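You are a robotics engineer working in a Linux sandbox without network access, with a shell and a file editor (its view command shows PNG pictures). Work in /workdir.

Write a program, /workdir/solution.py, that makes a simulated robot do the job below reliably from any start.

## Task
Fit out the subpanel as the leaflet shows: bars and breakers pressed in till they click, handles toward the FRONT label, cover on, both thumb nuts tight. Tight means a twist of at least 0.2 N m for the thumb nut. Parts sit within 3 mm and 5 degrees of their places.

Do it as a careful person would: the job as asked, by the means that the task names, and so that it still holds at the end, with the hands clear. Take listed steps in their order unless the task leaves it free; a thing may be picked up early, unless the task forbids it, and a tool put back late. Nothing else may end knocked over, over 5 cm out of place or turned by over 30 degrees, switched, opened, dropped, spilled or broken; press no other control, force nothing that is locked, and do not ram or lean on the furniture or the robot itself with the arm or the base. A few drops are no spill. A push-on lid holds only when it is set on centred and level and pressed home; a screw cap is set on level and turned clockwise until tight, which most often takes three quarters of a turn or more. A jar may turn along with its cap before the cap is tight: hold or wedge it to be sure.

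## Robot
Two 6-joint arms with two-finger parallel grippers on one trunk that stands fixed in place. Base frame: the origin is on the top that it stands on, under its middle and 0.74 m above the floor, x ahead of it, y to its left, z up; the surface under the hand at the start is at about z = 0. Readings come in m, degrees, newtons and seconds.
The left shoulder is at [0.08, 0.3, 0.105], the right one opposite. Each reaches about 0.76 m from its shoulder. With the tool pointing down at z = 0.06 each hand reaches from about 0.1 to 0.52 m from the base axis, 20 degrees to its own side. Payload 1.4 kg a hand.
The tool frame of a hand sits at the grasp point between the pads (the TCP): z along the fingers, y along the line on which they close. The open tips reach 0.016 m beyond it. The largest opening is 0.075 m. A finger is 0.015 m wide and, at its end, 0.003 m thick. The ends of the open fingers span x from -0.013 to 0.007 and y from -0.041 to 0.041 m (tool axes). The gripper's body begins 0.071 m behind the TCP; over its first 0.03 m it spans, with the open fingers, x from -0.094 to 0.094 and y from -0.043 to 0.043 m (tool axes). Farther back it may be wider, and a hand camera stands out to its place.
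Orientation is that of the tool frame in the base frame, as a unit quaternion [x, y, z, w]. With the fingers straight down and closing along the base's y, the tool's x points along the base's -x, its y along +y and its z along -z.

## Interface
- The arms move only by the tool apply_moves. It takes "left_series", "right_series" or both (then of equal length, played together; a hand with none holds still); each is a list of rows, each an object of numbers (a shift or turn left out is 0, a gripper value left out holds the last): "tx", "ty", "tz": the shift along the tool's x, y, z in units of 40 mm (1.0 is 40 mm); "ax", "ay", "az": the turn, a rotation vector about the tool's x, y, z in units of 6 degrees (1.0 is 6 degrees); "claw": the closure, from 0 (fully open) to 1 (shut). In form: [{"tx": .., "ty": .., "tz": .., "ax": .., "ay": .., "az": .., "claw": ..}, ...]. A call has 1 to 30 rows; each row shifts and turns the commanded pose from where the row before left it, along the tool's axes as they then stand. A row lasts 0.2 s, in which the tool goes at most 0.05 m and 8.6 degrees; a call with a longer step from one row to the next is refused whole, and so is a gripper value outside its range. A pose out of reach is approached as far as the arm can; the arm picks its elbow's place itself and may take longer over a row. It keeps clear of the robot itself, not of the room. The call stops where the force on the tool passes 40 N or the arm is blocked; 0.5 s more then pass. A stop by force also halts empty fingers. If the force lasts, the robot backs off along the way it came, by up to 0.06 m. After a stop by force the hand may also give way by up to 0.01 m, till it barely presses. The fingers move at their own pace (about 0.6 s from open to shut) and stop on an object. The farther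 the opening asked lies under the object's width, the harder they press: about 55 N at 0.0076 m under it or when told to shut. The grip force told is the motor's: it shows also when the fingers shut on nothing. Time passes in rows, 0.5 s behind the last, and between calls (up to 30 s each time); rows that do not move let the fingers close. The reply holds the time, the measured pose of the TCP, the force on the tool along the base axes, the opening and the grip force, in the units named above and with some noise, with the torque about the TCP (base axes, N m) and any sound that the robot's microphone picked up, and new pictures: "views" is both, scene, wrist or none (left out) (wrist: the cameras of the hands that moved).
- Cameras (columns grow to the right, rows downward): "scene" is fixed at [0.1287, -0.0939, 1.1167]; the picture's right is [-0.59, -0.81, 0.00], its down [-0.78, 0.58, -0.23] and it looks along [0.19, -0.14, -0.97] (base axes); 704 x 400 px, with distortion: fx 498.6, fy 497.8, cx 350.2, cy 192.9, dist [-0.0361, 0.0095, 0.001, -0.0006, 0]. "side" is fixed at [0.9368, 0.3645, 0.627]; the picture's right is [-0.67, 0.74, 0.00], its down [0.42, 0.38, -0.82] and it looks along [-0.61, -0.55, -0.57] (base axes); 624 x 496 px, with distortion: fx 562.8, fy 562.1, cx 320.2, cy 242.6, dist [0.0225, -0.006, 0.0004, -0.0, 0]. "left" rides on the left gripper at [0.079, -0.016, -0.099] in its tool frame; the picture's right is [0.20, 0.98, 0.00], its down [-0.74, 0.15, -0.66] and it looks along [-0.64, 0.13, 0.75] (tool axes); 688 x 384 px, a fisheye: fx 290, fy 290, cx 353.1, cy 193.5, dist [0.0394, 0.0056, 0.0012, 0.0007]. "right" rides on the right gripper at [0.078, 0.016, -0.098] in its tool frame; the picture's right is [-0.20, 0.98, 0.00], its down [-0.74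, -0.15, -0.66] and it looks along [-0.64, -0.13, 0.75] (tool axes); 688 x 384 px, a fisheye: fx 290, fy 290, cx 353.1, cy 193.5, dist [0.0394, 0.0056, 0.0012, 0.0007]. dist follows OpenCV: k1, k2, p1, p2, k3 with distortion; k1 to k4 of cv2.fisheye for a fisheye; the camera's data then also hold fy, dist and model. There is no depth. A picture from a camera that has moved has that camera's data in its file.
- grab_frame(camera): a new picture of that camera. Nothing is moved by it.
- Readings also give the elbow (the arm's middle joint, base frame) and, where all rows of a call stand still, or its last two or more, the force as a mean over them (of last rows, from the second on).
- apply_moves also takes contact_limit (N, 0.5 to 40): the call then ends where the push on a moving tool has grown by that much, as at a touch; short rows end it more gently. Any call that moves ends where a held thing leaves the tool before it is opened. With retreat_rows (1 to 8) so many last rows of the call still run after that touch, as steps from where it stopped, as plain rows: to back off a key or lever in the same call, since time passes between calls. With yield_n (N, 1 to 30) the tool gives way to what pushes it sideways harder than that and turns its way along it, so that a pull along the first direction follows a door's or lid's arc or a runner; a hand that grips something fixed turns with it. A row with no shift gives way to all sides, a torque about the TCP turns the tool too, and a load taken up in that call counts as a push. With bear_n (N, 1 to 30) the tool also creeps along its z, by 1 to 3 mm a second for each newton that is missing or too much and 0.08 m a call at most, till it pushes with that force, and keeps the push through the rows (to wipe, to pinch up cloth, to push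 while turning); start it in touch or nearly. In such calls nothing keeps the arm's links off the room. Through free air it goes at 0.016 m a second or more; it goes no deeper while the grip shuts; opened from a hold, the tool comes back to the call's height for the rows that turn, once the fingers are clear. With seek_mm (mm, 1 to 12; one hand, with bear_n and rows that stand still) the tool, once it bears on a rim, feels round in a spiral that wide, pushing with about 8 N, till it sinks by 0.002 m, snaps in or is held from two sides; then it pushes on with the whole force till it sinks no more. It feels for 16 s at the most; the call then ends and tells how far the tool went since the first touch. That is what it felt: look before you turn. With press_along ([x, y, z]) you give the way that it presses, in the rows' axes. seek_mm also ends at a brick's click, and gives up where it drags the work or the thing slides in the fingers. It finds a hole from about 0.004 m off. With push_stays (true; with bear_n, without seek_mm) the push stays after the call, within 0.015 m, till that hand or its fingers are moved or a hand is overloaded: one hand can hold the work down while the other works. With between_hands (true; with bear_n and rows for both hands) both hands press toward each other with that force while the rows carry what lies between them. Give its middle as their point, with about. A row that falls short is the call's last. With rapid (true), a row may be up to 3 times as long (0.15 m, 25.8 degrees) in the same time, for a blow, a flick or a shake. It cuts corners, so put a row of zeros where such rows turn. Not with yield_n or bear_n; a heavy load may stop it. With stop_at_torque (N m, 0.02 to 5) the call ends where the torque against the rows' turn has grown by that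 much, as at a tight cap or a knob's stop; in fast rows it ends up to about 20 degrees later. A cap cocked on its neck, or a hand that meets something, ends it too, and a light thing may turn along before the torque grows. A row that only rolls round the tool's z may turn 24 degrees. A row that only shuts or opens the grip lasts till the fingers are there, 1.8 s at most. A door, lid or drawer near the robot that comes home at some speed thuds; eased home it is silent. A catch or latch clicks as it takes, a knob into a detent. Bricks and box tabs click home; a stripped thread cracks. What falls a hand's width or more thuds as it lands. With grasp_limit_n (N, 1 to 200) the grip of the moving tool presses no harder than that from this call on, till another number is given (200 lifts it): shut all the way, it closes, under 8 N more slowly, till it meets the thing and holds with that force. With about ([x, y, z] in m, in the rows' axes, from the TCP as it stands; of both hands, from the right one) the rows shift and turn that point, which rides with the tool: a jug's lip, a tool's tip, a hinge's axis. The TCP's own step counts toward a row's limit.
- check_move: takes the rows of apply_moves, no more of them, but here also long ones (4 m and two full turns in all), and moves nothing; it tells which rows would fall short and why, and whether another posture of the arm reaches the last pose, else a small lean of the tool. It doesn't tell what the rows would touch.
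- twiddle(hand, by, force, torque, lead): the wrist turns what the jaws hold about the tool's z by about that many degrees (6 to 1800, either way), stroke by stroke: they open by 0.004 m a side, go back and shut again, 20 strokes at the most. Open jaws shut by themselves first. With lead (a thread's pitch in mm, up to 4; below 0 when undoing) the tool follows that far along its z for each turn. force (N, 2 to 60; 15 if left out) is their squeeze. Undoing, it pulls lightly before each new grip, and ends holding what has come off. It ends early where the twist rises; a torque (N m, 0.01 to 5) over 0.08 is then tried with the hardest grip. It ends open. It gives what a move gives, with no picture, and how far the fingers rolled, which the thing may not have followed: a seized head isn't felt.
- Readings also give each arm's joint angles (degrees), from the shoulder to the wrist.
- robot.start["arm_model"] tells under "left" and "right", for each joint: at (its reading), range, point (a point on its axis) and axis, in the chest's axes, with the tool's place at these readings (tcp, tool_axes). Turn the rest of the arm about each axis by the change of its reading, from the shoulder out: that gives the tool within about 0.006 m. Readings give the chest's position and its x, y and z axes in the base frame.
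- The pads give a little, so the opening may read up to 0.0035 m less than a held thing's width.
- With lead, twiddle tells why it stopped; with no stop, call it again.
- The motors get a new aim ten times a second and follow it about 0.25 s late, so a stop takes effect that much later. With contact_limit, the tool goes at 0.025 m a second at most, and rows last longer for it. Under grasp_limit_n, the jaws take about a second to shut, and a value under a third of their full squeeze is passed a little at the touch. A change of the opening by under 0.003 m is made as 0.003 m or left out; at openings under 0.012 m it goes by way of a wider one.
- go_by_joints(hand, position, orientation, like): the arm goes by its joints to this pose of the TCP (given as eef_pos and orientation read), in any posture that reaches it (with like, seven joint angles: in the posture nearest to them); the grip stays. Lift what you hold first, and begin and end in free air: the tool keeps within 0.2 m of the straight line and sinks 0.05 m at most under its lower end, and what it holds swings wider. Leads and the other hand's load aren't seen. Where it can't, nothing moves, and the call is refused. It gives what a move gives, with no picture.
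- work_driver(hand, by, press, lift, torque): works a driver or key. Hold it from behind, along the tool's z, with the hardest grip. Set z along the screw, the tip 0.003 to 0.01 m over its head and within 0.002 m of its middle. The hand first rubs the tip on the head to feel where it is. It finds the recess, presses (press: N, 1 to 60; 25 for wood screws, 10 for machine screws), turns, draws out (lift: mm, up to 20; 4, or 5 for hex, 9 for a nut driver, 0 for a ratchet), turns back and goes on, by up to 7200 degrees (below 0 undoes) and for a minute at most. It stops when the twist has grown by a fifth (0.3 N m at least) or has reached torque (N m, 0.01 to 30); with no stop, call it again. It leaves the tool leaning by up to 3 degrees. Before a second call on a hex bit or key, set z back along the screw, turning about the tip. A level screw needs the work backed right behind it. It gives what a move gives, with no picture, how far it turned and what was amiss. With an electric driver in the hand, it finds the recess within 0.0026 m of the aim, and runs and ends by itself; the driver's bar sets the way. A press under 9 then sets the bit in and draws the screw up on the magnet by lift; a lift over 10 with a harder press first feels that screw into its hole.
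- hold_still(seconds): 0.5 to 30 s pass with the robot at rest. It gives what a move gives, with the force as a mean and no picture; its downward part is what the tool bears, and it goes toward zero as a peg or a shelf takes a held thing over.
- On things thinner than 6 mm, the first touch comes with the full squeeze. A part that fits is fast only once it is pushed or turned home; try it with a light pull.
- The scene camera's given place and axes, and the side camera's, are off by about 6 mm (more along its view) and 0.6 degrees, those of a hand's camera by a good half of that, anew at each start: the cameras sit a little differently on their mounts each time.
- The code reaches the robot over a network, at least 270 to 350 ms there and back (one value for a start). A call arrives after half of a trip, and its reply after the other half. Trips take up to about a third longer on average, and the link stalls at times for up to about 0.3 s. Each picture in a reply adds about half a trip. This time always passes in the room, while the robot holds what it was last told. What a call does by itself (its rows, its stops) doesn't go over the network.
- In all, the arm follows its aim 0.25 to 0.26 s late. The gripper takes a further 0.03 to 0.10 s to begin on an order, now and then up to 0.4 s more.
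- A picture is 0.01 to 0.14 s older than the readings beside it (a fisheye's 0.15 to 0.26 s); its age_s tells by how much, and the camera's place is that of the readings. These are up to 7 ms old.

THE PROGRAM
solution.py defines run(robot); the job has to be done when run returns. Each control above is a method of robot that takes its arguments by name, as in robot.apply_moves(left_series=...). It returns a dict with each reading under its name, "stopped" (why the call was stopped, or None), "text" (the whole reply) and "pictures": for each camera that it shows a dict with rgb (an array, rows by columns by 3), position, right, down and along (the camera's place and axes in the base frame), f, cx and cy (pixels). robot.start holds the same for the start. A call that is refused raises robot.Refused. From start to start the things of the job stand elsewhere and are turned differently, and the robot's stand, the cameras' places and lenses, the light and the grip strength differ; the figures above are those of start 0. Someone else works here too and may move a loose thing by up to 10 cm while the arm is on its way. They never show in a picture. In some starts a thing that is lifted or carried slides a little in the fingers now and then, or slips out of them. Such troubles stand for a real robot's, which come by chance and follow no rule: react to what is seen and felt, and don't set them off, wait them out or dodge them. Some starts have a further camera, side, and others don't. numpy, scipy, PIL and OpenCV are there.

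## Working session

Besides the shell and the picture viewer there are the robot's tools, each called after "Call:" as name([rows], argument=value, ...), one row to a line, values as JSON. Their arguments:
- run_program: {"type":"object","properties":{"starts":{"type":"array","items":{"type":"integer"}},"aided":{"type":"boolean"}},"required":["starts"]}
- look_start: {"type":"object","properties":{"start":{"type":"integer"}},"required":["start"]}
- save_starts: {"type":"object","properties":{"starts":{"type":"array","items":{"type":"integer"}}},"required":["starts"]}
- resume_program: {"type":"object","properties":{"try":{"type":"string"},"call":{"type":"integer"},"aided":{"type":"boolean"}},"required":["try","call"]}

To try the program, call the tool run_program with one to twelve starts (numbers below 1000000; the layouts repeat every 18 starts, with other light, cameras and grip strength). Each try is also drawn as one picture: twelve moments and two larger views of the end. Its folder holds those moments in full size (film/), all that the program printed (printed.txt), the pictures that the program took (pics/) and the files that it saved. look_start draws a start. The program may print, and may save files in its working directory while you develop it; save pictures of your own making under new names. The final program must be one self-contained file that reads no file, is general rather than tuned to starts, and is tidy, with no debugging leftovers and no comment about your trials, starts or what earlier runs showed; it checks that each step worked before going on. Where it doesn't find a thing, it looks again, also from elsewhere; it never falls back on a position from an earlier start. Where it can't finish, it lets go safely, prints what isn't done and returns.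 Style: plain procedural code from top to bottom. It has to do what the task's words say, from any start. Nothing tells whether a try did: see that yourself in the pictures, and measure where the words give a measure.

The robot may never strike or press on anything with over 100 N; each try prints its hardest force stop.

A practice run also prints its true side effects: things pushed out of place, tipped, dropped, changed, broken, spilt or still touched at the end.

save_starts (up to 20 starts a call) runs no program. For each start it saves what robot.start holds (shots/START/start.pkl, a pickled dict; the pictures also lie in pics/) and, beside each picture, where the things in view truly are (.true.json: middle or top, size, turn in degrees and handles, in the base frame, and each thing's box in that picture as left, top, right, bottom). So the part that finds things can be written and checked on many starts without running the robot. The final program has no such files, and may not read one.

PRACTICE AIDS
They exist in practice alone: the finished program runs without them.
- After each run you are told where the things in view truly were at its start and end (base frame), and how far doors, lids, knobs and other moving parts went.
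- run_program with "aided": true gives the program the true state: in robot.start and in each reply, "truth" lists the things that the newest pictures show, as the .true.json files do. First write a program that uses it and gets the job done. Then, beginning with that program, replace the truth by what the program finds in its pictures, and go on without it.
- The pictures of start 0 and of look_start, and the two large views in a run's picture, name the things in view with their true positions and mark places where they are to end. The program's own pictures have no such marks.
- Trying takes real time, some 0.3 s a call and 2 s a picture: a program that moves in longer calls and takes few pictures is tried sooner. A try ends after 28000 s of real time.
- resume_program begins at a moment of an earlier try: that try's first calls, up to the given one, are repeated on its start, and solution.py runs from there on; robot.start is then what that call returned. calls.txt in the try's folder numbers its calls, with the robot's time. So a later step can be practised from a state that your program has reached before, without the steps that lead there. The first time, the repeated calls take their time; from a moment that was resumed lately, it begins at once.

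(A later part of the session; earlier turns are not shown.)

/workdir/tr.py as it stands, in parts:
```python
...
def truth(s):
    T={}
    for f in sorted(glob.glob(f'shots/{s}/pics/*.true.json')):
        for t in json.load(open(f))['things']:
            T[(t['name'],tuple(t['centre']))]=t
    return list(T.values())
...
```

```bash
cd /workdir; cat src/30_belief.py src/40_vision.py
```

```text
# ---------------------------------------------------------------- what is believed
# A frame has a pose in its parent (None: the base) and six entries in the filter for that pose's
# error. An arm's tool frame also has the joints' errors: for each joint an offset, and gains on
# its gravity torque, on the sign of that torque and on the side of its backlash.

JOINT_ERROR_MEAN = np.array([[0, 0, 0, 0, 0, 0], [0, .07, 0, .33, .3, 0], [0, 0, 0, .07, .22, .1],
                             [-.1, -.02, -.02, -.03, -.05, -.01]])
JOINT_ERROR_SIGMA = np.array([[1, .8, .8, 2.5, 2.5, 3], [0, .04, .06, .12, .4, .1], [0, .05, .05, .1, .15, .25],
                              [.04, .02, .02, .03, .03, .03]])
TOOL_WANDER = spread(1.0, 1.0, 0.8, 0.2, 0.2, 0.25)

belief = {"covariance": np.zeros((0, 0)), "frames": []}
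arms = {}
cameras = {}
things = []


def grow_filter(covariance):
    """Make room in the filter for new errors and return their indices."""
    old, new = len(belief["covariance"]), len(covariance)
    belief["covariance"] = np.pad(belief["covariance"], (0, new))
    belief["covariance"][old:, old:] = covariance
    return np.arange(old, old + new)


def new_frame(parent, pose, covariance, **more):
    frame = {"parent": parent, "pose": pose, "at": grow_filter(covariance), **more}
    belief["frames"].append(frame)
    return frame


def reset_frame(frame, parent, pose, covariance):
    """Put a frame somewhere else and forget what was known about it."""
    frame.update(parent=parent, pose=pose)
    belief["covariance"][frame["at"]] = belief["covariance"][:, frame["at"]] = 0
    loosen(frame, covariance)


def loosen(frame, covariance):
    belief["covariance"][np.ix_(frame["at"], frame["at"])] += covariance


def on_table(pose, millimetres, degrees):
    """Covariance, in its own frame, of a thing that may slide and turn on the table."""
    to_own = adjoint(inv(pose) @ shift(*pose[:3, 3]))
    return to_own @ spread(millimetres, millimetres, 0.15, 0.1, 0.1, degrees) @ to_own.T


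def joint_features(arm, joints):
    torque = gravity_torques(links(arm["hand"], joints))
    return np.array([np.ones(6), torque, np.tanh(torque / 0.15), arm["lash"]])


def locate(frame):
    """Pose of a frame in the base, and its base-frame twist for each error in the filter."""
    if frame is None:
        return np.eye(4), np.zeros((6, len(belief["covariance"])))
    pose, slope = locate(frame["parent"])
    if "joints" in frame:
        features = frame["features"]
        chain = links(frame["hand"], frame["joints"] + (frame["errors"] * features).sum(0))
        twists = np.radians(adjoint(pose) @ joint_twists(chain))
        slope[:, frame["errors_at"]] = (twists[:, None] * features).reshape(6, -1)
        pose = pose @ chain[-1]
    pose = pose @ frame["pose"]
    slope[:, frame["at"]] = adjoint(pose)
    return pose, slope


def where(frame):
    return locate(frame)[0]


def correct(errors):
    for frame in belief["frames"]:
        frame["pose"] = frame["pose"] @ from_twist(errors[frame["at"]])
        if "joints" in frame:
            frame["errors"] = frame["errors"] + errors[frame["errors_at"]].reshape(4, 6)


def relative(frame, camera):
    """Pose of a frame in a camera, and its twist in its own axes for each error in the filter."""
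    (pose, slope), (eye, eye_slope) = locate(frame), locate(camera)
    return inv(eye) @ pose, adjoint(inv(pose)) @ (slope - eye_slope)


def learn(frame, camera, fit):
    """Take a fitted pose of a frame in a camera into the filter."""
    slope = relative(frame, camera)[1]
    gain = belief["covariance"] @ slope.T @ inv(fit["prior"])
    covariance = belief["covariance"] - gain @ (fit["prior"] - fit["posterior"]) @ gain.T
    belief["covariance"] = (covariance + covariance.T) / 2
    for _ in range(2):
        correct(gain @ to_twist(inv(relative(frame, camera)[0]) @ fit["pose"]))


def read_tool(reply, hand):
    pose = shift(*reply[hand + "_eef_pos"])
    pose[:3, :3] = Rotation.from_quat(reply[hand + "_orientation"]).as_matrix()
    return pose


def read_joints(reply, hand):
    """Joint angles from the readings, with their rounding evened out against the tool's pose."""
    told, side = reply[hand + "_joint angles"], SIDE[hand]
    joints = np.array([-side * told[0], told[1], told[3], told[4], side * (told[5] - 90), -side * told[6]])
    tool, read = forward(hand, joints), read_tool(reply, hand)
    miss = np.r_[read[:3, 3] - tool[:3, 3], to_twist(read @ inv(tool))[3:], np.zeros(6)]
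    weight = np.repeat([1 / 6e-5, 1 / 9e-4, 1 / 7e-4, 1 / 7e-4], 3)
    slope = np.r_[jacobian(hand, joints), np.eye(6)]
    return joints + np.degrees(np.linalg.lstsq(slope * weight[:, None], miss * weight, rcond=None)[0])


def picture_pose(picture):
    pose = shift(*picture["position"])
    u, _, v = np.linalg.svd(np.array([picture["right"], picture["down"], picture["along"]]).T)
    pose[:3, :3] = u @ v
    return pose


def set_up(start):
    """Begin the filter with both arms and all cameras as they are read at the start."""
    belief.update(covariance=np.zeros((0, 0)), frames=[])
    things.clear()
    cameras.clear()
    for hand in SIDE:
        foot = shift(*shoulder(hand)[:2])
        about_foot = adjoint(foot)
        base = new_frame(None, foot @ spin(Y, -0.8) @ inv(foot),
                         about_foot @ spread(8, 4, 2, 0.3, 0.7, 0.2) @ about_foot.T)
        arm = arms[hand] = new_frame(base, np.eye(4), TOOL_WANDER, hand=hand, joints=read_joints(start, hand),
                                     errors=JOINT_ERROR_MEAN.copy(), lash=np.zeros(6), sag=np.zeros(6),
                                     aim=read_tool(start, hand), holds=None, width=None)
        arm["errors_at"] = grow_filter(np.diag(JOINT_ERROR_SIGMA.ravel() ** 2))
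    for name, picture in start["pictures"].items():
        if name in arms:
            mount = inv(read_tool(start, name)) @ picture_pose(picture)
            cameras[name] = new_frame(arms[name], mount, spread(2.5, 2.5, 5, 0.35, 0.35, 0.35))
        else:
            cameras[name] = new_frame(None, picture_pose(picture), spread(5, 5, 10, 0.5, 0.5, 0.5))
    take_readings(start)


def take_readings(reply):
    """Follow the arms to their new readings; what was known of a tool's wander fades as it moves."""
    for hand, arm in arms.items():
        joints = read_joints(reply, hand)
        distance, angle = apart(forward(hand, arm["joints"]), forward(hand, joints))
        kept = np.exp(-distance / 0.15 - angle / 45)
        belief["covariance"][arm["at"]] *= kept
        belief["covariance"][:, arm["at"]] *= kept
        loosen(arm, (1 - kept ** 2) * TOOL_WANDER)
        arm["pose"] = from_twist(kept * to_twist(arm["pose"]))
        arm["lash"] = np.clip(arm["lash"] + (joints - arm["joints"]) / 0.1, -1, 1)
        arm.update(joints=joints, features=joint_features(arm, joints), reply=reply)
        width = reply[hand + "_width"]
        if arm["width"] is None or abs(width - arm["width"]) > 2e-4:
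            arm.update(width=width, shape=gripper_shape(width))


def joints_for(arm, pose):
    """The joint readings at which the tool truly has this pose (or these poses, near each other)."""
    joints = inverse(arm["hand"], inv(arm["parent"]["pose"]) @ pose @ inv(arm["pose"]))
    flat = joints.reshape(-1, 6)
    reached = flat[np.isfinite(flat).all(1)]
    features = joint_features(arm, reached[len(reached) // 2]) if len(reached) else arm["features"]
    return joints - (arm["errors"] * features).sum(0)


def tool_at(arm, joints):
    """The true poses of the tool at these joint readings."""
    offset = (arm["errors"] * arm["features"]).sum(0)
    return arm["parent"]["pose"] @ forward(arm["hand"], joints + offset) @ arm["pose"]


# ---------------------------------------------------------------- seeing

MODEL_ERROR = spread(0.1, 0.1, 0.1, 0.05, 0.05, 0.05)
FISHEYE_RADIUS = 335
GOOD_FIT = 0.5


def project(picture, points):
    """Pixels of points given in the camera's frame."""
    x, y, z = np.moveaxis(np.asarray(points), -1, 0)
    k = picture["dist"]
    if picture["model"] == "fisheye":
        radius = np.hypot(x, y) + 1e-12
        angle = np.arctan2(radius, z)
        t = angle * angle
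        scale = angle * (1 + t * (k[0] + t * (k[1] + t * (k[2] + t * k[3])))) / radius
        u, v = x * scale, y * scale
    else:
        a, b = np.clip(x / np.maximum(z, 1e-3), -2, 2), np.clip(y / np.maximum(z, 1e-3), -2, 2)
        r = a * a + b * b
        scale = 1 + r * (k[0] + r * (k[1] + r * k[4]))
        u = a * scale + 2 * k[2] * a * b + k[3] * (r + 2 * a * a)
        v = b * scale + k[2] * (r + 2 * b * b) + 2 * k[3] * a * b
    return np.stack([picture["f"] * u + picture["cx"], picture["fy"] * v + picture["cy"]], -1)


def sight_lines(picture, pixels):
    """Unit rays, in the camera's frame, through pixels."""
    centre, focal = np.array([picture["cx"], picture["cy"]]), np.array([picture["f"], picture["fy"]])
    flat = (pixels - centre) / focal
    for _ in range(4):
        if picture["model"] == "fisheye":
            angle = norm(flat, axis=-1, keepdims=True)
            rays = np.concatenate([flat * np.sinc(angle / np.pi), np.cos(angle)], -1)
        else:
            rays = np.concatenate([flat, np.ones_like(flat[..., :1])], -1)
        flat = flat + 0.93 * (pixels - project(picture, rays)) / focal
    return rays / norm(rays, axis=-1, keepdims=True)


def in_picture(picture, pixels, margin=4):
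    height, width = picture["rgb"].shape[:2]
    u, v = np.moveaxis(pixels, -1, 0)
    inside = (u > margin) & (u < width - 1 - margin) & (v > margin) & (v < height - 1 - margin)
    if picture["model"] == "fisheye":
        inside &= np.hypot(u - picture["cx"], v - picture["cy"]) < FISHEYE_RADIUS - margin
    return inside


def scenery(camera, without=()):
    """The grippers and the known things, each with its pose in the camera; and the table's pose there."""
    from_base = inv(where(camera))
    frames = [f for f in [*arms.values(), *things] if not f.get("lost") and not any(f is w for w in without)]
    return {"table": from_base, "bodies": [(frame, from_base @ where(frame)) for frame in frames]}


def cast(scene, rays):
    """For each ray: the distance to what it meets, which body and solid that is, its colour and its normal."""
    up = scene["table"][:3, Z]
    depth = (up @ scene["table"][:3, 3]) / np.minimum(rays @ up, -1e-3) + 2e-4
    body, part = np.full(len(rays), -1), np.full(len(rays), -1)
    colour, normal = np.tile(np.array(TABLE, float), (len(rays), 1)), np.tile(up, (len(rays), 1))
    for number, (frame, pose) in enumerate(scene["bodies"]):
        shape, eye = frame["shape"], inv(pose)[:3, 3]
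        local = rays @ pose[:3, :3]
        near = np.flatnonzero(passes_near(local, (shape["middle"] - eye)[None], shape["radius"])[:, 0])
        hits = passes_near(local[near], shape["middles"] - eye, shape["radii"])
        for k in np.flatnonzero(hits.any(0)):
            planes, i = shape["solids"][k]["planes"], near[hits[:, k]]
            rate = local[i] @ planes[:, :3].T + 1e-12
            reach = -(planes[:, :3] @ eye + planes[:, 3]) / rate
            entries = np.where(rate < 0, reach, -np.inf)
            entry = entries.max(1)
            met = (entry < np.where(rate > 0, reach, np.inf).min(1)) & (entry > 0) & (entry < depth[i])
            i = i[met]
            depth[i], body[i], part[i], colour[i] = entry[met], number, k, shape["solids"][k]["colour"]
            normal[i] = planes[entries[met].argmax(1), :3] @ pose[:3, :3].T
    return depth, body, part, colour, normal


def passes_near(rays, centres, radii):
    """Which rays meet which spheres."""
    outside = (centres ** 2).sum(1) - radii ** 2
    return rays @ centres.T > np.where(outside > 0, np.sqrt(np.abs(outside)), -9.0)


def outline(picture, scene, frame, pose, gap=3.0):
    """Points on the frame's edges that should show in the picture, with the change of colour across each."""
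    shape = frame["shape"]
    scene = {"table": scene["table"], "bodies": [(frame, pose)] + [b for b in scene["bodies"] if b[0] is not frame]}
    ends = project(picture, transform(pose, shape["edges"]))
    lengths = norm(ends[:, 1] - ends[:, 0], axis=1)
    counts = np.clip(np.round(lengths / gap), lengths > 0.7, 150).astype(int)
    edge = np.repeat(np.arange(len(counts)), counts)
    along = (np.arange(len(edge)) - np.repeat(np.cumsum(counts) - counts, counts) + 0.5) / counts[edge]
    run = shape["edges"][edge, 1] - shape["edges"][edge, 0]
    points = shape["edges"][edge, 0] + run * along[:, None]
    seen = transform(pose, points)
    pixels = project(picture, seen)
    inside = in_picture(picture, pixels) & (seen[:, Z] > 0.01)
    points, run, seen, pixels, edge = (a[inside] for a in (points, run, seen, pixels, edge))
    across = (project(picture, transform(pose, points + run * 1e-3)) - pixels)[:, ::-1] * (1, -1)
    across /= norm(across, axis=1, keepdims=True) + 1e-12
    step = 1.2 if picture["model"] == "fisheye" else 0.6
    rays = sight_lines(picture, np.concatenate([pixels - step * across, pixels + step * across, pixels]))
    depth, body, part, colour, normal = (a.reshape(3, len(points), *a.shape[1:]) for a in cast(scene, rays))
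    distance = norm(seen, axis=1)
    own = (body[:2] == 0) & (part[:2] == shape["owner"][edge])
    grippers = [k for k, (other, _) in enumerate(scene["bodies"]) if k and "joints" in other]
    shown = (depth[2] > distance - 0.0012) & own.any(0) & (own | (depth[:2] > distance - 0.012)).all(0)
    shown &= ~np.isin(body, grippers).any(0)
    repainted = np.abs(colour[0] - colour[1]).max(1) > 10
    shown &= repainted | ((normal[0] * normal[1]).sum(1) < 0.7)
    if "joints" in frame:
        shown &= (body[:2] != 0).any(0) & (points[:, Z] > -0.03)
    lit = colour * (0.72 + 0.28 * normal @ scene["table"][:3, Z])[..., None]
    return {"points": points[shown], "pixels": pixels[shown], "across": across[shown],
            "contrast": (lit[1] - lit[0])[shown]}


def pixel_slopes(picture, pose, points):
    """How each point's pixel moves with each entry of a twist in the thing's own frame."""
    here = project(picture, transform(pose, points))
    return np.stack([(project(picture, transform(pose @ from_twist(step * 1e-5), points)) - here) / 1e-5
                     for step in np.eye(6)], -1)


def colour_slopes(picture, blur):
    """The picture's colour gradients, relative to its local brightness, at one blur."""
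    if ("slopes", blur) not in picture:
        soft = cv2.GaussianBlur(picture["rgb"].astype(np.float32), (0, 0), blur)
        both = np.concatenate([cv2.Sobel(soft, -1, 1, 0), cv2.Sobel(soft, -1, 0, 1)], 2)
        picture["slopes", blur] = (both * (blur * 0.31) / (soft.mean(2, keepdims=True) + 25)).reshape(-1, 6)
    return picture["slopes", blur]


def search(picture, edges, slopes, tries):
    """Annealed random search for the unit-normal parameters that lay the edges best on the picture's."""
    random = np.random.default_rng(0)
    height, width = picture["rgb"].shape[:2]
    strength = norm(edges["contrast"], axis=1)
    chosen = random.permutation(np.flatnonzero(strength > min(45, 0.6 * strength.max())))[:200]
    hue, across, slopes = edges["contrast"][chosen] / strength[chosen, None], edges["across"][chosen], slopes[chosen]
    wanted = np.concatenate([hue * across[:, :1], hue * across[:, 1:]], 1).astype(np.float32)
    moves = np.einsum("nc,ncp->np", across, slopes)
    guesses = np.r_[np.zeros((1, 6)), random.normal(size=(tries, 6))]
    finest = np.clip(np.sqrt((moves ** 2).sum(1).mean()) / 2, 1.3, 3.0)
    for stage, blur in enumerate(np.minimum([3, 3, 2, 2, 1.3, 1.3], np.ceil(finest) if finest > 1.3 else 1.3)):
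        pixels = edges["pixels"][chosen] + (guesses @ slopes.reshape(-1, 6).T).reshape(len(guesses), -1, 2)
        u, v = np.moveaxis(np.clip(np.rint(pixels), 0, (width - 1, height - 1)).astype(np.int32), -1, 0)
        found = np.einsum("knc,nc->kn", colour_slopes(picture, blur)[v * width + u], wanted)
        score = np.clip(found, -0.1, 0.45).mean(1) - 0.002 * (guesses ** 2).sum(1)
        best = guesses[np.argsort(-score)[:30 - 5 * stage]]
        scatter = np.linalg.cholesky(inv(3 * np.eye(6) + moves.T @ moves / len(moves) * 3.7 / blur ** 2))
        copies = np.repeat(best, 400 // len(best), 0)
        guesses = np.r_[best, copies + random.normal(size=copies.shape) @ scatter.T]
    return best[0]


def match_edges(picture, edges, reach):
    """For each edge point: how far across it the picture's edge lies, and how clear that edge is (0 to 1)."""
    if "soft" not in picture:
        picture["soft"] = cv2.GaussianBlur(picture["rgb"].astype(np.float32), (0, 0), 0.6)
    steps = np.arange(-reach - 0.5, reach + 0.51, 0.5)
    across = edges["across"][:, None]
    line = edges["pixels"][:, None] + across * steps[:, None]
    profile = sum(cv2.remap(picture["soft"], (line + aside * across[..., ::-1] * (1, -1)).astype(np.float32), None,
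                            cv2.INTER_LINEAR, borderMode=cv2.BORDER_REPLICATE) for aside in (-1, 0, 1)) / 3
    change = profile[:, 2:] - profile[:, :-2]
    strength = norm(edges["contrast"], axis=1, keepdims=True)
    signed = np.einsum("nsc,nc->ns", change, edges["contrast"] / (strength + 1e-6))
    response = np.where(strength < 60, norm(change, axis=2), signed) / (profile[:, 1:-1].mean(2) + 25)
    before, middle, after = response[:, :-2], response[:, 1:-1], response[:, 2:]
    peaks = (middle >= after) & (middle > before)
    best = np.where(peaks, middle * np.exp(-(steps[2:-2] / reach) ** 2), -1).argmax(1)[:, None]
    a, b, c, peak = (np.take_along_axis(v, best, 1)[:, 0] for v in (before, middle, after, peaks))
    offset = steps[2:-2][best[:, 0]] + 0.5 * np.clip(0.5 * (a - c) / np.minimum(a - 2 * b + c, -1e-6), -0.5, 0.5)
    return offset, np.clip((b - 0.03) / 0.12, 0, 1) * peak


def fit_pose(picture, scene, frame, guess, prior):
    """The pose in the camera at which the frame's edges agree best with the picture and with the prior.

    Its "support" is the share of the edges that the picture confirms. None if too little of it is in view.
    """
    gap = np.clip(frame["shape"]["radius"] * picture["f"] / norm(transform(guess, frame["shape"]["middle"])) / 35, 1.5, 5)
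    pose, edges = guess, outline(picture, scene, frame, guess, gap)
    if len(edges["points"]) < 20:
        return None
    scatter = np.linalg.cholesky(prior) * 1.3
    slopes = pixel_slopes(picture, pose, edges["points"]) @ scatter
    doubt = np.sqrt((slopes ** 2).sum((1, 2)).mean())
    if doubt > 1.5:
        pose = pose @ from_twist(scatter @ search(picture, edges, slopes, int(np.clip(15 * doubt ** 2, 300, 3000))))
    firmness = inv(prior)
    for reach in (3.0, 2.0, 1.5):
        if doubt > 1.5 and reach > 1.5:
            edges = outline(picture, scene, frame, pose, gap)
            if len(edges["points"]) < 20:
                return None
        edges["pixels"] = project(picture, transform(pose, edges["points"]))
        offset, clarity = match_edges(picture, edges, reach)
        trust = np.clip(norm(edges["contrast"], axis=1) / 80, 0.3, 1)
        moves = np.einsum("nc,ncp->np", edges["across"], pixel_slopes(picture, pose, edges["points"]))
        strayed, step = to_twist(inv(guess) @ pose), np.zeros(6)
        for _ in range(4):
            miss = offset - moves @ step
            weight = trust * clarity / (1 + (3 * miss / reach) ** 2)
            information = moves.T * weight * min(1, 40 / max(weight.sum(), 1)) / 0.4 ** 2
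            step = np.linalg.solve(information @ moves + firmness, information @ offset - firmness @ strayed)
        pose = pose @ from_twist(step)
    agreed = np.minimum(2 * clarity, 1) * (np.abs(offset - moves @ step) < 0.8)
    strayed = to_twist(inv(guess) @ pose)
    return {"pose": pose, "prior": prior, "posterior": inv(information @ moves + firmness),
            "support": agreed @ trust ** 2 / (trust ** 2).sum(), "count": (trust ** 2).sum() * gap,
            "surprise": np.sqrt(strayed @ firmness @ strayed), "edges": edges, "agreed": agreed}


def measure(picture, camera, frame, slack=0.0):
    """Fit a frame where the filter expects it, give or take some slack."""
    guess, slope = relative(frame, camera)
    prior = slope @ belief["covariance"] @ slope.T + MODEL_ERROR + slack
    return fit_pose(picture, scenery(camera), frame, guess, prior)


def sight(picture, camera, frame):
    """Measure a frame and, if the fit is good, learn from it. Returns the fit, or None if it isn't in view."""
    fit = measure(picture, camera, frame)
    if fit:
        fit["good"] = fit["support"] > GOOD_FIT and fit["surprise"] < 6
        if fit["good"]:
            learn(frame, camera, fit)
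    return fit
```

```bash
cd /workdir; cat src/50_room.py src/55_motion.py dev/hooks.py dev/test1.py dev/test2.py
```

```text
# ---------------------------------------------------------------- room to move in

CELL = 0.002
MAP_CORNER = np.array([-0.3, -0.9])
MAP_SIZE = (560, 860)
room = {"fixed": np.zeros(MAP_SIZE, np.float32)}


def cells(points):
    """Map indices under points."""
    index = np.rint(np.nan_to_num((points[..., :2] - MAP_CORNER) / CELL)).astype(int)
    return np.clip(index[..., 0], 0, MAP_SIZE[0] - 1), np.clip(index[..., 1], 0, MAP_SIZE[1] - 1)


def draw_blocks(blocks):
    """Height map of convex blocks, each given by its corners."""
    heights = np.zeros(MAP_SIZE, np.float32)
    for corners in sorted(blocks, key=lambda c: c[:, Z].max()):
        footprint = cv2.convexHull(np.rint((corners[:, :2] - MAP_CORNER)[:, ::-1] / CELL * 16).astype(np.int32))
        cv2.fillConvexPoly(heights, footprint, float(corners[:, Z].max()), shift=4)
    return heights


def widen(heights, radius):
    size = 2 * round(radius / CELL) + 1
    return cv2.dilate(heights, cv2.getStructuringElement(cv2.MORPH_ELLIPSE, (size, size)))


def height_map(without=None):
    """The heights of all that stands on the table."""
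    blocks = []
    for thing in things:
        if thing is not without and not thing.get("lost") and not is_held(thing):
            pose = where(thing)
            blocks += [transform(pose, s["points"]) for s in thing["shape"]["solids"]]
    return np.maximum(room["fixed"], draw_blocks(blocks))


def is_held(thing):
    return any(arm["holds"] is thing for arm in arms.values())


def hand_points(hand, width):
    """Points, in the tool frame, on the fingers, the gripper's body, its motor and its camera."""
    depths = [section[0] for section in FINGER_SECTIONS]
    points = []
    for z in (15.9, 10, 3, -5, -14, -24, -35, -47, -60):
        x0, x1, y0, y1 = (np.interp(-z, np.negative(depths), [section[i][j] for section in FINGER_SECTIONS])
                          for i in (1, 2) for j in (0, 1))
        points += [(x, s * (500 * width + y), z) for x in np.linspace(x0, x1, int((x1 - x0) / 16) + 2)
                   for y in ((y1,) if z > -20 else (y0, y1)) for s in (-1, 1)]
    points += itertools.product(np.linspace(-94, 12, 6), np.linspace(-45, 45, 5), (-71,))
    points += itertools.product((-94, -60), (-45, 0, 45), (-101,))
    points += [(a - 44, b, z) for a, b in circle(38, 8) for z in (-130, -165, -200)]
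    points += itertools.product((66, 98), -16 * SIDE[hand] + np.array([-15, 15]), (-88, -122))
    points += [(x, -10 * SIDE[hand], -104) for x in (15, 40)]
    return np.array(points) / 1000


def part_points(shape):
    """Points spread along a shape's longer edges."""
    points = []
    for a, b in shape["edges"]:
        if norm(b - a) > 0.008:
            points += list(np.linspace(a, b, int(norm(b - a) / 0.02) + 2))
    return np.array(points)[np.unique(np.round(np.array(points) / 0.008), axis=0, return_index=True)[1]]


def headroom(heights, poses, points):
    """For each pose, the least height of the points over what is under them."""
    placed = transform(poses, points)
    return (placed[..., Z] - heights[cells(placed)]).min(-1)


def arm_headroom(arm, joints, heights):
    """The same for the forearm and the wrist."""
    chain = links(arm["hand"], joints)
    elbow, wrist, hand = (chain[k][..., :3, 3] for k in (2, 3, 4))
    placed = np.stack([hand, wrist, (2 * wrist + elbow) / 3, (wrist + 2 * elbow) / 3], -2)
    outside = norm(placed[..., :2] - shoulder(arm["hand"])[:2], axis=-1) > 0.12
    return np.where(outside, placed[..., Z] - 0.045 - heights[cells(placed)], 1.0).min(-1)


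def raised(arm, pose, rise):
    """Joint readings with the tool so much higher, leaning outward only as far as it must; None if it can't be."""
    outward = pose[:2, 3] - shoulder(arm["hand"])[:2]
    heading = spin(Z, np.degrees(np.arctan2(outward[1], outward[0])))
    leans = heading @ spin(Y, -np.arange(0.0, min(60, 1 + 500 * rise), 3)) @ inv(heading)
    joints = joints_for(arm, shift(*pose[:3, 3] + (0, 0, rise)) @ leans @ shift(*-pose[:3, 3]) @ pose)
    fine = np.flatnonzero(room_in_joints(joints) > (1.5 if rise else -1))
    return joints[fine[0]] if len(fine) else None


def between(start, end, step=0.015, turn=4.0):
    """Poses along the straight way from one pose to another, without the first."""
    distance, angle = apart(start, end)
    twist = to_twist(inv(start) @ end)
    count = int(max(distance / step, angle / turn)) + 1
    return np.array([start @ from_twist(twist * k / count) for k in range(1, count + 1)])


def find_way(arm, goal):
    """Joint readings that take the tool up, across and down to a goal, clear of everything; None if there are none."""
    heights = widen(height_map(), 0.016)
    points = hand_points(arm["hand"], arm["width"])
    if arm["holds"]:
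        points = np.r_[points, transform(arm["holds"]["pose"], part_points(arm["holds"]["shape"]))]
    here = where(arm)
    best, best_gap = None, 0.004
    for level in np.arange(min(here[Z, 3], goal[Z, 3]), 0.36, 0.02):
        tops = [raised(arm, pose, max(level - pose[Z, 3], 0.0)) for pose in (here, goal)]
        if tops[0] is None or tops[1] is None:
            continue
        across = np.linspace(*tops, int((np.abs(tops[1] - tops[0]) / (2, 2, 2, 4, 4, 6)).max()) + 2)
        gap = min(headroom(heights, tool_at(arm, across), points).min(), arm_headroom(arm, across, heights).min())
        if gap > best_gap:
            up, down = (joints_for(arm, between(*ends)) for ends in
                        ((here, tool_at(arm, tops[0])), (tool_at(arm, tops[1]), goal)))
            way = np.r_[up[:-1], across, down]
            best, best_gap = way[np.isfinite(way).all(1)], gap
        if best_gap > 0.02:
            break
    return best


# ---------------------------------------------------------------- moving


def claw_for(width):
    return float(np.clip(1 - width / 0.075, 0, 1))


def send(robot, arm, aims, claw=None, still=0, **options):
    """Command the tool through these poses, one row each, and follow the readings. Returns the last reply."""
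    rows = []
    for aim in [*aims, *[aims[-1] if len(aims) else arm["aim"]] * still]:
        twist = to_twist(inv(arm["aim"]) @ aim)
        rows.append(dict(zip(("tx", "ty", "tz", "ax", "ay", "az"),
                             map(float, np.r_[twist[:3] / 0.04, np.degrees(twist[3:]) / 6]))))
        arm["aim"] = aim
    if claw is not None:
        rows[0]["claw"] = claw
    views = options.pop("views", "none")
    while rows:
        now, rows = rows[:30], rows[30:]
        reply = robot.apply_moves(**{arm["hand"] + "_series": now}, views="none" if rows else views, **options)
        take_readings(reply)
        if reply["stopped"]:
            arm["aim"] = read_tool(reply, arm["hand"])
            break
    return reply


def paced(arm, commands, step):
    """Poses for joint commands, spaced evenly by at most a step a row and eased at both ends."""
    start = inverse(arm["hand"], arm["aim"])
    path = np.r_[[start if np.isfinite(start).all() else arm["joints"]], commands]
    path = np.concatenate([np.linspace(a, b, int(np.abs(b - a).max() / 3) + 2)[1:] for a, b in zip(path, path[1:])]
                          + [path[:1]])
    path = np.roll(path, 1, axis=0)
    poses = forward(arm["hand"], path)
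    moves = np.array([apart(a, b) for a, b in zip(poses, poses[1:])])
    length = np.r_[0, np.cumsum(np.maximum(moves[:, 0] / step, moves[:, 1] / min(7.5, 400 * step)) + 1e-9)]
    count = int(np.ceil(length[-1]))
    strides = np.r_[0.5, np.ones(count - 1), 0.5] if count > 2 else np.ones(count)
    marks = np.cumsum(strides) / strides.sum() * length[-1]
    return forward(arm["hand"], np.array([np.interp(marks, length, column) for column in path.T]).T)


def move(robot, arm, way, step=0.035, push=None, **options):
    """Take the joints through these readings, making up for their sag and friction.

    With push, the tool also bears on what it touches with that force (newtons, base axes).
    """
    way = np.atleast_2d(way)
    heading = np.clip(np.diff(np.r_[[arm["joints"]], way], axis=0) / 0.04, -1, 1)
    commands = way + arm["sag"] + STICTION * heading
    if push is not None:
        commands = commands + jacobian(arm["hand"], way[-1])[:3].T @ push / STIFFNESS
    reply = send(robot, arm, paced(arm, commands, step), **options)
    if push is None and not reply["stopped"]:
        arm["sag"] = np.clip(arm["sag"] + (way[-1] - arm["joints"]) * np.abs(heading[-1]), -4, 4)
    return reply


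def glide(robot, arm, goal, step=0.02, **options):
    """Move the tool straight to a pose."""
    way = joints_for(arm, between(where(arm), goal))
    if room_in_joints(way).min() < -3:
        raise Setback("a pose is out of reach")
    return move(robot, arm, way, step, **options)


def travel(robot, arm, goal, **options):
    """Take the tool to a pose by a way that is clear of everything."""
    way = find_way(arm, goal)
    if way is None:
        raise Setback("no clear way was found")
    reply = move(robot, arm, way, **options)
    if reply["stopped"]:
        raise Setback("the arm was stopped on its way: " + str(reply["stopped"]))
    return reply


def settle(robot, arm, goal, within=0.0006):
    """Nudge the tool until it stands at a pose."""
    for _ in range(5):
        distance, angle = apart(where(arm), goal)
        if distance + angle * 0.0008 < within:
            return
        glide(robot, arm, goal)


def look(robot, arm, wanted=()):
    """Take a picture with the hand's camera and learn from all that it shows. Returns it and the wanted fits."""
    picture = send(robot, arm, [], still=1, views="wrist")["pictures"][arm["hand"]]
    camera = cameras[arm["hand"]]
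    if not arm["holds"] and arm["width"] > 0.01:
        sight(picture, camera, arm)
    fits = {}
    for thing in sorted(things, key=lambda t: -t["shape"]["radius"] / norm(relative(t, camera)[0][:3, 3])):
        if not thing.get("lost") and (any(thing is w for w in wanted) or len(fits) < 6):
            fit = sight(picture, camera, thing)
            if fit:
                fits[id(thing)] = fit
    return picture, [fits.get(id(thing)) for thing in wanted]


class Setback(Exception):
    """A step did not go as planned."""



# ================= development hooks =================
import pickle as _pk, time as _tm
np.set_printoptions(precision=2,suppress=True,linewidth=200)
_LOG=[];_N=[0];_FITS=[]
def mm(T): t=to_twist(T);return np.r_[t[:3]*1000,np.degrees(t[3:])].round(2)
def kind_of(t):
    n=t['name']
    return n.split()[0] if 'breaker' in n or 'bar' in n else 'enclosure' if 'enclosure' in n else 'cover' if 'cover' in n else 'nut' if 'nut' in n else None
def tpose(t,flip=0):
    R=spin(Z,t['yaw'])
    if t['tilt']>45: R=R@(spin(X,90 if flip else -90) if 'bar' in t['name'] else spin(Y,90 if flip else -90))
    return shift(*t['centre'])@R@shift(z=-t['size'][2]/2)
class _Spy:
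    def __init__(s,robot): s._r=robot;s.start=robot.start;s.Refused=robot.Refused
    def __getattr__(s,name):
        f=getattr(s._r,name)
        def g(**k):
            r=f(**k);_N[0]+=1
            for c,p in r.get('pictures',{}).items(): p['call']=_N[0];p['name']=c
            with open('log.pkl','ab') as o: _pk.dump(('call',_N[0],name,k,dict({a:b for a,b in r.items() if a!='pictures'},cams=list(r.get('pictures',{})))),o)
            return r
        return g
_sight=sight
def sight(picture,camera,frame,*a,**k):
    fit=_sight(picture,camera,frame,*a,**k)
    if fit:
        with open('log.pkl','ab') as o: _pk.dump(('fit',picture.get('call',0),picture.get('name'),frame.get('kind','hand'),dict(fit,edges=dict(points=fit['edges']['points'].astype(np.float32)))),o)
    return fit
def say(*a): print(f'[{_N[0]}]',*a,flush=True)
def aided_init(robot):
    set_up(robot.start)
    for t in robot.start['truth']:
        k=kind_of(t)
        if k and t['tilt']<45:
            T=tpose(t);things.append(new_frame(None,T,on_table(T,3,2),kind=k,shape=SHAPES[k]))
        elif k:
            c=np.array(t['centre']);room['fixed']=np.maximum(room['fixed'],draw_blocks([np.c_[circle(.045,12)+c[:2],[.05 if k=='green' else .025]*12]]))
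    for h in SIDE: sight(robot.start['pictures'][h],cameras[h],arms[h])
def near(kind,xy): return min((t for t in things if t['kind']==kind),key=lambda t:norm(where(t)[:2,3]-xy))
def show(r,h='right'):
    t=r['text'];i=t.find('sound');return f"F {r.get(h+'_mean force',r[h+'_force'])} w {r[h+'_width']} g {r[h+'_finger_force']} stop {r['stopped']} {t[i-10:i+80] if i>=0 else ''} {[k for k in r if 'sound' in k]}"
def t_pick(robot,arm,part,grip,opening,rise=.05,**k):
    travel(robot,arm,shift(z=rise)@where(part)@grip,claw=claw_for(opening))
    say('hover',mm(inv(shift(z=rise)@where(part)@grip)@where(arm)));f=look(robot,arm,[part])[1][0];say(f['support'],mm(inv(shift(z=rise)@where(part)@grip)@where(arm)))
    settle(robot,arm,shift(z=.03)@where(part)@grip,.002);look(robot,arm,[part])
    glide(robot,arm,where(part)@grip);say('down',mm(inv(where(part)@grip)@where(arm)));settle(robot,arm,where(part)@grip,.001)
    r=send(robot,arm,[],claw=1.0,still=4,**k);say('grip',show(r,arm['hand']),mm(inv(where(part)@grip)@where(arm)))
    T=inv(where(arm))@where(part);reset_frame(part,arm,T,adjoint(inv(T))@spread(2,1.5,2,2,3,2)@adjoint(inv(T)).T);arm['holds']=part
    glide(robot,arm,shift(z=.03)@where(arm));f=look(robot,arm,[part])[1][0];say('in hand',f['support'],mm(part['pose']@grip))
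def t_align(robot,arm,part,E,seat,rise,n=3):
    for k in range(n):
        goal=lambda:where(E)@shift(z=rise)@seat@inv(part['pose'])
        n0=_N[0];settle(robot,arm,goal());a=mm(inv(where(E)@shift(z=rise)@seat)@where(part));f=look(robot,arm,[part,E])[1]
        say('align',_N[0]-n0-1,a,'->',mm(inv(where(E)@shift(z=rise)@seat)@where(part)),[x and round(x['support'],2) for x in f],arm['sag'])
def t_press(robot,arm,part,E,seat,forces,first):
    off=lambda:mm(inv(where(E)@seat)@where(part))
    for dz in first:
        s=arm['sag'].copy();r=glide(robot,arm,where(E)@shift(z=dz)@seat@inv(part['pose']),step=.005,still=2,push=np.zeros(3));say('dz',dz,off(),show(r,arm['hand']))
    for F in forces:
        r=move(robot,arm,joints_for(arm,where(E)@seat@inv(part['pose'])),.005,push=np.array([0,0,-F]),still=2);say('F',F,off(),show(r,arm['hand']))
        if r['stopped'] or 'click' in r['text']: print(r['text'][:900]);break
    look(robot,arm,[part,E]);say('seen',off())
    move(robot,arm,arm['joints'],push=np.zeros(3));look(robot,arm,[part,E]);say('unloaded',off())
def t_release(robot,arm,part,E,opening,rise=.04):
    send(robot,arm,[],claw=claw_for(opening),still=3);reset_frame(part,E,inv(where(E))@where(part),spread(2,2,2,2,2,2));arm['holds']=None
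    glide(robot,arm,shift(z=rise)@where(arm));f=look(robot,arm,[part,E])[1];say('released',mm(part['pose']),[x and round(x['support'],2) for x in f])
def run(robot):
    robot=_Spy(robot);aided_init(robot);arm=arms['right'];E=near('enclosure',(0,0))
    for p,a in (((.25,-.33,.15),0),((.3,-.25,.15),70),((.3,-.3,.14),-60)):
        travel(robot,arm,shift(*p)@spin(Z,a)@DOWN);look(robot,arm)
    for xy,kind,slot,yaw in (((.265,-.4),'red',9,0),((.188,-.5),'yellow',8,180)):
        part=near(kind,xy);grip=shift(z=.0415+.0156)@spin(Z,yaw)@DOWN;seat=shift((slot-5.5)*.0254,0,.0123)
        t_pick(robot,arm,part,grip,.06)
        travel(robot,arm,where(E)@shift(z=.07)@seat@inv(part['pose']));look(robot,arm,[part,E])
        t_align(robot,arm,part,E,seat,.062 if slot==8 else .02)
        t_press(robot,arm,part,E,seat,(5,10,15,20,25,30,34),(.04,.015,.009,.005,0) if slot==8 else (.012,.009,.006,.003,0))
        t_release(robot,arm,part,E,.056)
    part=near('silver',(0,0));grip=shift(z=.005+.0156)@DOWN;seat=shift(.03,.062,.0327)
    t_pick(robot,arm,part,grip,.03,.04)
    travel(robot,arm,where(E)@shift(z=.035)@seat@inv(part['pose']));look(robot,arm,[part,E])
    t_align(robot,arm,part,E,seat,.009)
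    t_press(robot,arm,part,E,seat,(5,10,15,20,25,30,34),(.005,.003,0))
    t_release(robot,arm,part,E,.018)
def extra(r): return [l for l in r['text'].splitlines() if not l.startswith(('left','right','chest','t:'))]
def run(robot):
    robot=_Spy(robot);set_up(robot.start);arm=arms['right'];q=arm['joints'].copy();arm['sag']=np.array([0,-.37,-.26,.11,.31,0])
    for F in (10,25,35,40,44,48,52):
        r=move(robot,arm,q,.005,push=np.array([0,0,-F]),still=3);say(F,r['right_mean force'],r['right_eef_pos'],extra(r),[(t['centre'],t['foot_top_z']) for t in r['truth'] if 'red' in t['name'] and t['centre'][1]<-.2])
        if r['stopped']: break
    move(robot,arm,q,.005,push=np.zeros(3))
    r=robot.apply_moves(right_series=[{}]*15,bear_n=30,views='wrist');say(r['right_force'],r['right_eef_pos'],extra(r),[(t['centre'],t['foot_top_z']) for t in r['truth'] if 'red' in t['name'] and t['centre'][1]<-.2])
    r=robot.apply_moves(right_series=[{'tz':-.1}]*5+[{}]*2,views='wrist');say(r['right_force'],r['right_eef_pos'],extra(r),[(t['centre'],t['foot_top_z']) for t in r['truth'] if 'red' in t['name'] and t['centre'][1]<-.2])
```

View /workdir/start0/pics/000_scene.png

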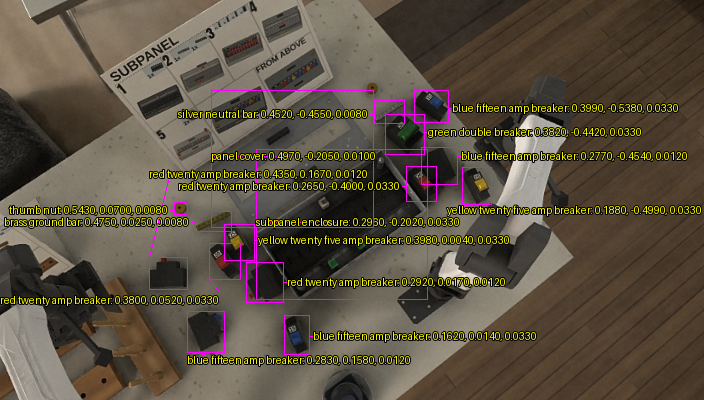

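View /workdir/start0/pics/000_side.png

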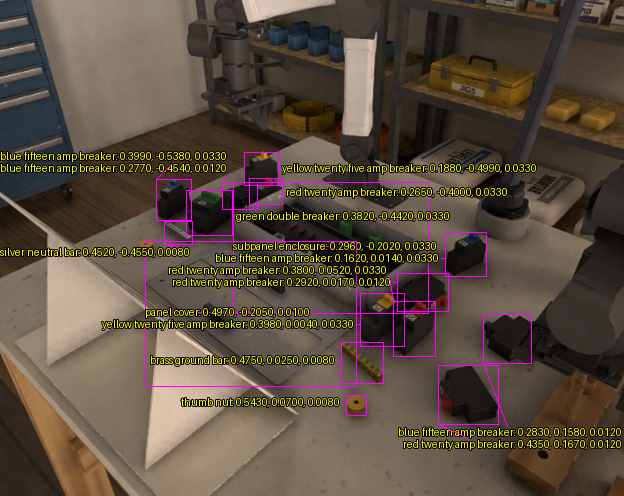

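```bash
cd /workdir; cat dev/lib.py dev/lg.py build.py crop.py mont.py tr.py; ls runs exp; ls shots/0 shots/0/pics; cat runs/009*/printed.txt | head -50; python -c "
import tr,json
for t in tr.truth(0): print(t)
"
```

```text
import sys,glob,json,pickle,time,os
sys.path.insert(0,'/workdir')
for _f in sorted(glob.glob('/workdir/src/*.py')): exec(compile(open(_f).read(),_f,'exec'))
np.set_printoptions(precision=3,suppress=True,linewidth=170)
from mont import mont
from tr import truth,start
def load(f):
    p=json.load(open(f[:-4]+'.json'));p['rgb']=cv2.imread(f)[...,::-1].copy();p['file']=f;return p
def mm(T): t=to_twist(T);return np.r_[t[:3]*1000,np.degrees(t[3:])].round(2)
def kind_of(t):
    n=t['name']
    return n.split()[0] if 'breaker' in n or 'bar' in n else 'enclosure' if 'enclosure' in n else 'cover' if 'cover' in n else 'nut' if 'nut' in n else None
def tpose(t,flip=0):
    R=spin(Z,t['yaw'])
    if t['tilt']>45: R=R@(spin(X,90 if flip else -90) if 'bar' in t['name'] else spin(Y,90 if flip else -90))
    return shift(*t['centre'])@R@shift(z=-t['size'][2]/2)
def draw(pic,fits,z=2,box=None,gam=.6):
    im=cv2.resize((255*(pic['rgb'][...,::-1]/255.)**gam).astype(np.uint8),None,fx=z,fy=z,interpolation=cv2.INTER_CUBIC)
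    for f in fits:
        if not f: continue
        P=project(pic,transform(f['pose'],f['edges']['points']))
        for q,a in zip((P+.5)*z-.5,f['agreed']): cv2.circle(im,(int(q[0]*16),int(q[1]*16)),9 if z<3 else 14,((0,255,255) if f.get('good',1) else (255,255,0)) if a>.4 else (255,0,255),-1,cv2.LINE_AA,4)
    return im if box is None else im[int(box[1]*z):int(box[3]*z),int(box[0]*z):int(box[2]*z)]
exec(open('/workdir/dev/lib.py').read())
def rundir(n,s=None): return sorted(glob.glob(f'/workdir/runs/{int(n):03d}_start{"*" if s is None else s}'))[0]
def readlog(d):
    L=[]
    with open(d+'/log.pkl','rb') as f:
        while True:
            try: L.append(pickle.load(f))
            except Exception: return L
def picfile(d,call,cam):
    F=glob.glob(f'{d}/pics/{call:03d}_{cam}.png');return F[0] if F else None
def picmap(d,L):
    F=sorted(glob.glob(d+'/pics/*.png'),key=lambda f:int(os.path.basename(f).split('_')[0]));M={0:{}};Q={}
    for f in F:
        n,cam=os.path.basename(f)[:-4].split('_')[:2]
        if int(n)==0: M[0][cam]=f
        else: Q.setdefault(cam,[]).append(f)
    for e in L:
        if e[0]=='call':
            for cam in e[4].get('cams',[k[:-7] for k in e[3] if k.endswith('_series')] if e[3].get('views')=='wrist' else []): M.setdefault(e[1],{})[cam]=Q[cam].pop(0)
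    return M
def view(d,calls,cols=2,z=1.1,box=None,out='v/m1.png',plain=False):
    L=readlog(d);ims=[];lab=[]
    for c in calls:
        for cam,f in picmap(d,L).get(c,{}).items():
            fits=[e[4] for e in L if e[0]=='fit' and e[1]==c and e[2]==cam]
            ims.append(draw(load(f),[] if plain else fits,z,box));lab.append(f'{c} {cam} '+' '.join(f"{e[3][:2]}{e[4]['support']:.2f}" for e in L if e[0]=='fit' and e[1]==c and e[2]==cam))
    mont(ims,cols,1,out,lab)
if __name__=='__main__' and sys.argv[0].endswith('lg.py'):
    a=sys.argv[1].split(':');kw=eval('dict('+' '.join(sys.argv[3:])+')');view(rundir(*a),[int(x) for x in sys.argv[2].split(',')],**kw)
import sys,glob
parts=[open(f).read() for f in sorted(glob.glob('/workdir/src/*.py'))]
text=''.join(parts).rstrip()+'\n'
for f in sys.argv[1:]: text+='\n\n'+open('/workdir/dev/'+f+'.py').read()
open('/workdir/solution.py','w').write(text);compile(text,'solution.py','exec');print(len(text.splitlines()),'lines')
import cv2,numpy as np
from mont import mont
def crop(f,box,z=4,gam=0.55):
    im=cv2.imread(f) if isinstance(f,str) else f
    im=(255*(im/255.)**gam).astype(np.uint8)
    return cv2.resize(im[box[1]:box[3],box[0]:box[2]],None,fx=z,fy=z,interpolation=cv2.INTER_CUBIC)
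import cv2,numpy as np,sys
def mont(files,cols,scale=1.0,out='v/m.png',labels=None):
    ims=[cv2.imread(f) if isinstance(f,str) else f for f in files]
    ims=[cv2.resize(i,None,fx=scale,fy=scale,interpolation=cv2.INTER_AREA if scale<1 else cv2.INTER_CUBIC) if scale!=1 else i for i in ims]
    H=max(i.shape[0] for i in ims);W=max(i.shape[1] for i in ims)
    rows=(len(ims)+cols-1)//cols
    M=np.zeros((H*rows,W*cols,3),np.uint8)
    for k,i in enumerate(ims):
        r,c=divmod(k,cols);M[r*H:r*H+i.shape[0],c*W:c*W+i.shape[1]]=i
        if labels: cv2.putText(M,str(labels[k]),(c*W+3,r*H+14),0,0.5,(0,255,255),1)
    cv2.imwrite(out,M)
import json,glob,pickle,numpy as np
def truth(s):
    T={}
    for f in sorted(glob.glob(f'shots/{s}/pics/*.true.json')):
        for t in json.load(open(f))['things']:
            T[(t['name'],tuple(t['centre']))]=t
    return list(T.values())
def start(s): return pickle.load(open(f'shots/{s}/start.pkl','rb'))
exp:
G.pkl
G3.pkl
GB.pkl
GF.pkl
arm1.py
arm2.py
arm3.py
base0.py
cal.pkl
cal2.pkl
cal3.pkl
cal3s.pkl
cams4.pkl
cams4b.pkl
enc.py
fin1.py
fin2.py
fin3.py
geo1.py
geo2.py
geo3.py
geo4.py
geo5.py
geo6.py
geo7.py
geo8.py
geo9.py
id1.py
parts.py
vb.pkl
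vis0.py

runs:
002_start17
003_start4
004_start4
005_start0
006_start10
006_start13
006_start14
007_start10
007_start4
008_start0
009_start0
shots/0:
pics
start.pkl

shots/0/pics:
000_left.json
000_left.png
000_left.true.json
000_right.json
000_right.png
000_right.true.json
000_scene.json
000_scene.png
000_scene.true.json
000_side.json
000_side.png
000_side.true.json
[1] 10 [-2.0, -0.67, 8.37] [0.2938, -0.2889, 0.065] [] [([0.294, -0.291, 0.043], [0.01, 0.076])]
[2] 25 [1.07, -0.77, 23.25] [0.2928, -0.2898, 0.0638] [] [([0.293, -0.291, 0.043], [0.01, 0.076])]
[3] 35 [-1.39, 0.22, 26.92] [0.2911, -0.2903, 0.0608] [] [([0.293, -0.291, 0.043], [0.01, 0.076])]
[4] 40 [0.2, -0.69, 32.21] [0.2909, -0.2899, 0.0606] [] [([0.293, -0.291, 0.043], [0.01, 0.076])]
[5] 44 [-2.11, -0.8, 36.19] [0.2908, -0.2898, 0.0605] [] [([0.294, -0.291, 0.043], [0.01, 0.076])]
Traceback (most recent call last):
  File "solution.py", line 956, in run
    r=move(robot,arm,q,.005,push=np.array([0,0,-F]),still=3);say(F,r['right_mean force'],r['right_eef_pos'],extra(r),[(t['centre'],t['foot_top_z']) for t in r['truth'] if 'red' in t['name'] and t['centre'][1]<-.2])
                                                                   ~^^^^^^^^^^^^^^^^^^^^
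KeyError: 'right_mean force'
{'name': 'subpanel enclosure', 'centre': [0.296, -0.202, 0.033], 'size': [0.336, 0.17, 0.066], 'yaw': -91.0, 'tilt': 0, 'foot_top_z': [0.0, 0.066], 'box': [233, 182, 428, 313]}
{'name': 'panel cover', 'centre': [0.497, -0.205, 0.01], 'size': [0.34, 0.174, 0.019], 'yaw': -91.0, 'tilt': 0, 'foot_top_z': [0.0, 0.019], 'box': [145, 241, 356, 386]}
{'name': 'brass ground bar', 'centre': [0.475, 0.025, 0.008], 'size': [0.08, 0.01, 0.015], 'yaw': -100.0, 'tilt': 0, 'foot_top_z': [0.0, 0.015], 'box': [341, 342, 383, 383]}
{'name': 'silver neutral bar', 'centre': [0.452, -0.455, 0.008], 'size': [0.08, 0.01, 0.015], 'yaw': -91.0, 'tilt': 0, 'foot_top_z': [0.0, 0.015], 'box': [164, 221, 192, 244]}
{'name': 'green double breaker', 'centre': [0.382, -0.442, 0.033], 'size': [0.05, 0.074, 0.066], 'yaw': -79.0, 'tilt': 0, 'foot_top_z': [0.0, 0.066], 'box': [186, 190, 232, 235]}
{'name': 'red twenty amp breaker', 'centre': [0.292, 0.017, 0.012], 'size': [0.024, 0.074, 0.066], 'yaw': -106.0, 'tilt': 90, 'foot_top_z': [0.0, 0.024], 'box': [397, 273, 448, 311]}
{'name': 'red twenty amp breaker', 'centre': [0.265, -0.4, 0.033], 'size': [0.024, 0.074, 0.066], 'yaw': -90.0, 'tilt': 0, 'foot_top_z': [0.0, 0.066], 'box': [249, 178, 282, 204]}
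{'name': 'blue fifteen amp breaker', 'centre': [0.162, 0.014, 0.033], 'size': [0.024, 0.074, 0.066], 'yaw': -103.0, 'tilt': 0, 'foot_top_z': [0.0, 0.066], 'box': [445, 232, 486, 276]}
{'name': 'yellow twenty five amp breaker', 'centre': [0.398, 0.004, 0.033], 'size': [0.024, 0.074, 0.066], 'yaw': -93.0, 'tilt': 0, 'foot_top_z': [0.0, 0.066], 'box': [360, 293, 404, 346]}
{'name': 'blue fifteen amp breaker', 'centre': [0.277, -0.454, 0.012], 'size': [0.024, 0.074, 0.066], 'yaw': -112.0, 'tilt': 90, 'foot_top_z': [0.0, 0.024], 'box': [222, 182, 257, 209]}
{'name': 'blue fifteen amp breaker', 'centre': [0.283, 0.158, 0.012], 'size': [0.024, 0.074, 0.066], 'yaw': 73.0, 'tilt': 90, 'foot_top_z': [0.0, 0.024], 'box': [483, 314, 531, 363]}
{'name': 'red twenty amp breaker', 'centre': [0.38, 0.052, 0.033], 'size': [0.024, 0.074, 0.066], 'yaw': -90.0, 'tilt': 0, 'foot_top_z': [0.0, 0.066], 'box': [393, 301, 435, 356]}
{'name': 'yellow twenty five amp breaker', 'centre': [0.188, -0.499, 0.033], 'size': [0.024, 0.074, 0.066], 'yaw': -102.0, 'tilt': 0, 'foot_top_z': [0.0, 0.066], 'box': [244, 152, 278, 185]}
{'name': 'red twenty amp breaker', 'centre': [0.435, 0.167, 0.012], 'size': [0.024, 0.074, 0.066], 'yaw': 139.0, 'tilt': 90, 'foot_top_z': [0.0, 0.024], 'box': [438, 365, 498, 424]}
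{'name': 'blue fifteen amp breaker', 'centre': [0.399, -0.538, 0.033], 'size': [0.024, 0.074, 0.066], 'yaw': -76.0, 'tilt': 0, 'foot_top_z': [0.0, 0.066], 'box': [156, 179, 191, 220]}
{'name': 'thumb nut', 'centre': [0.543, 0.07, 0.008], 'size': [0.025, 0.025, 0.016], 'yaw': -67.0, 'tilt': 0, 'foot_top_z': [0.0, 0.016], 'box': [346, 395, 366, 415]}
```

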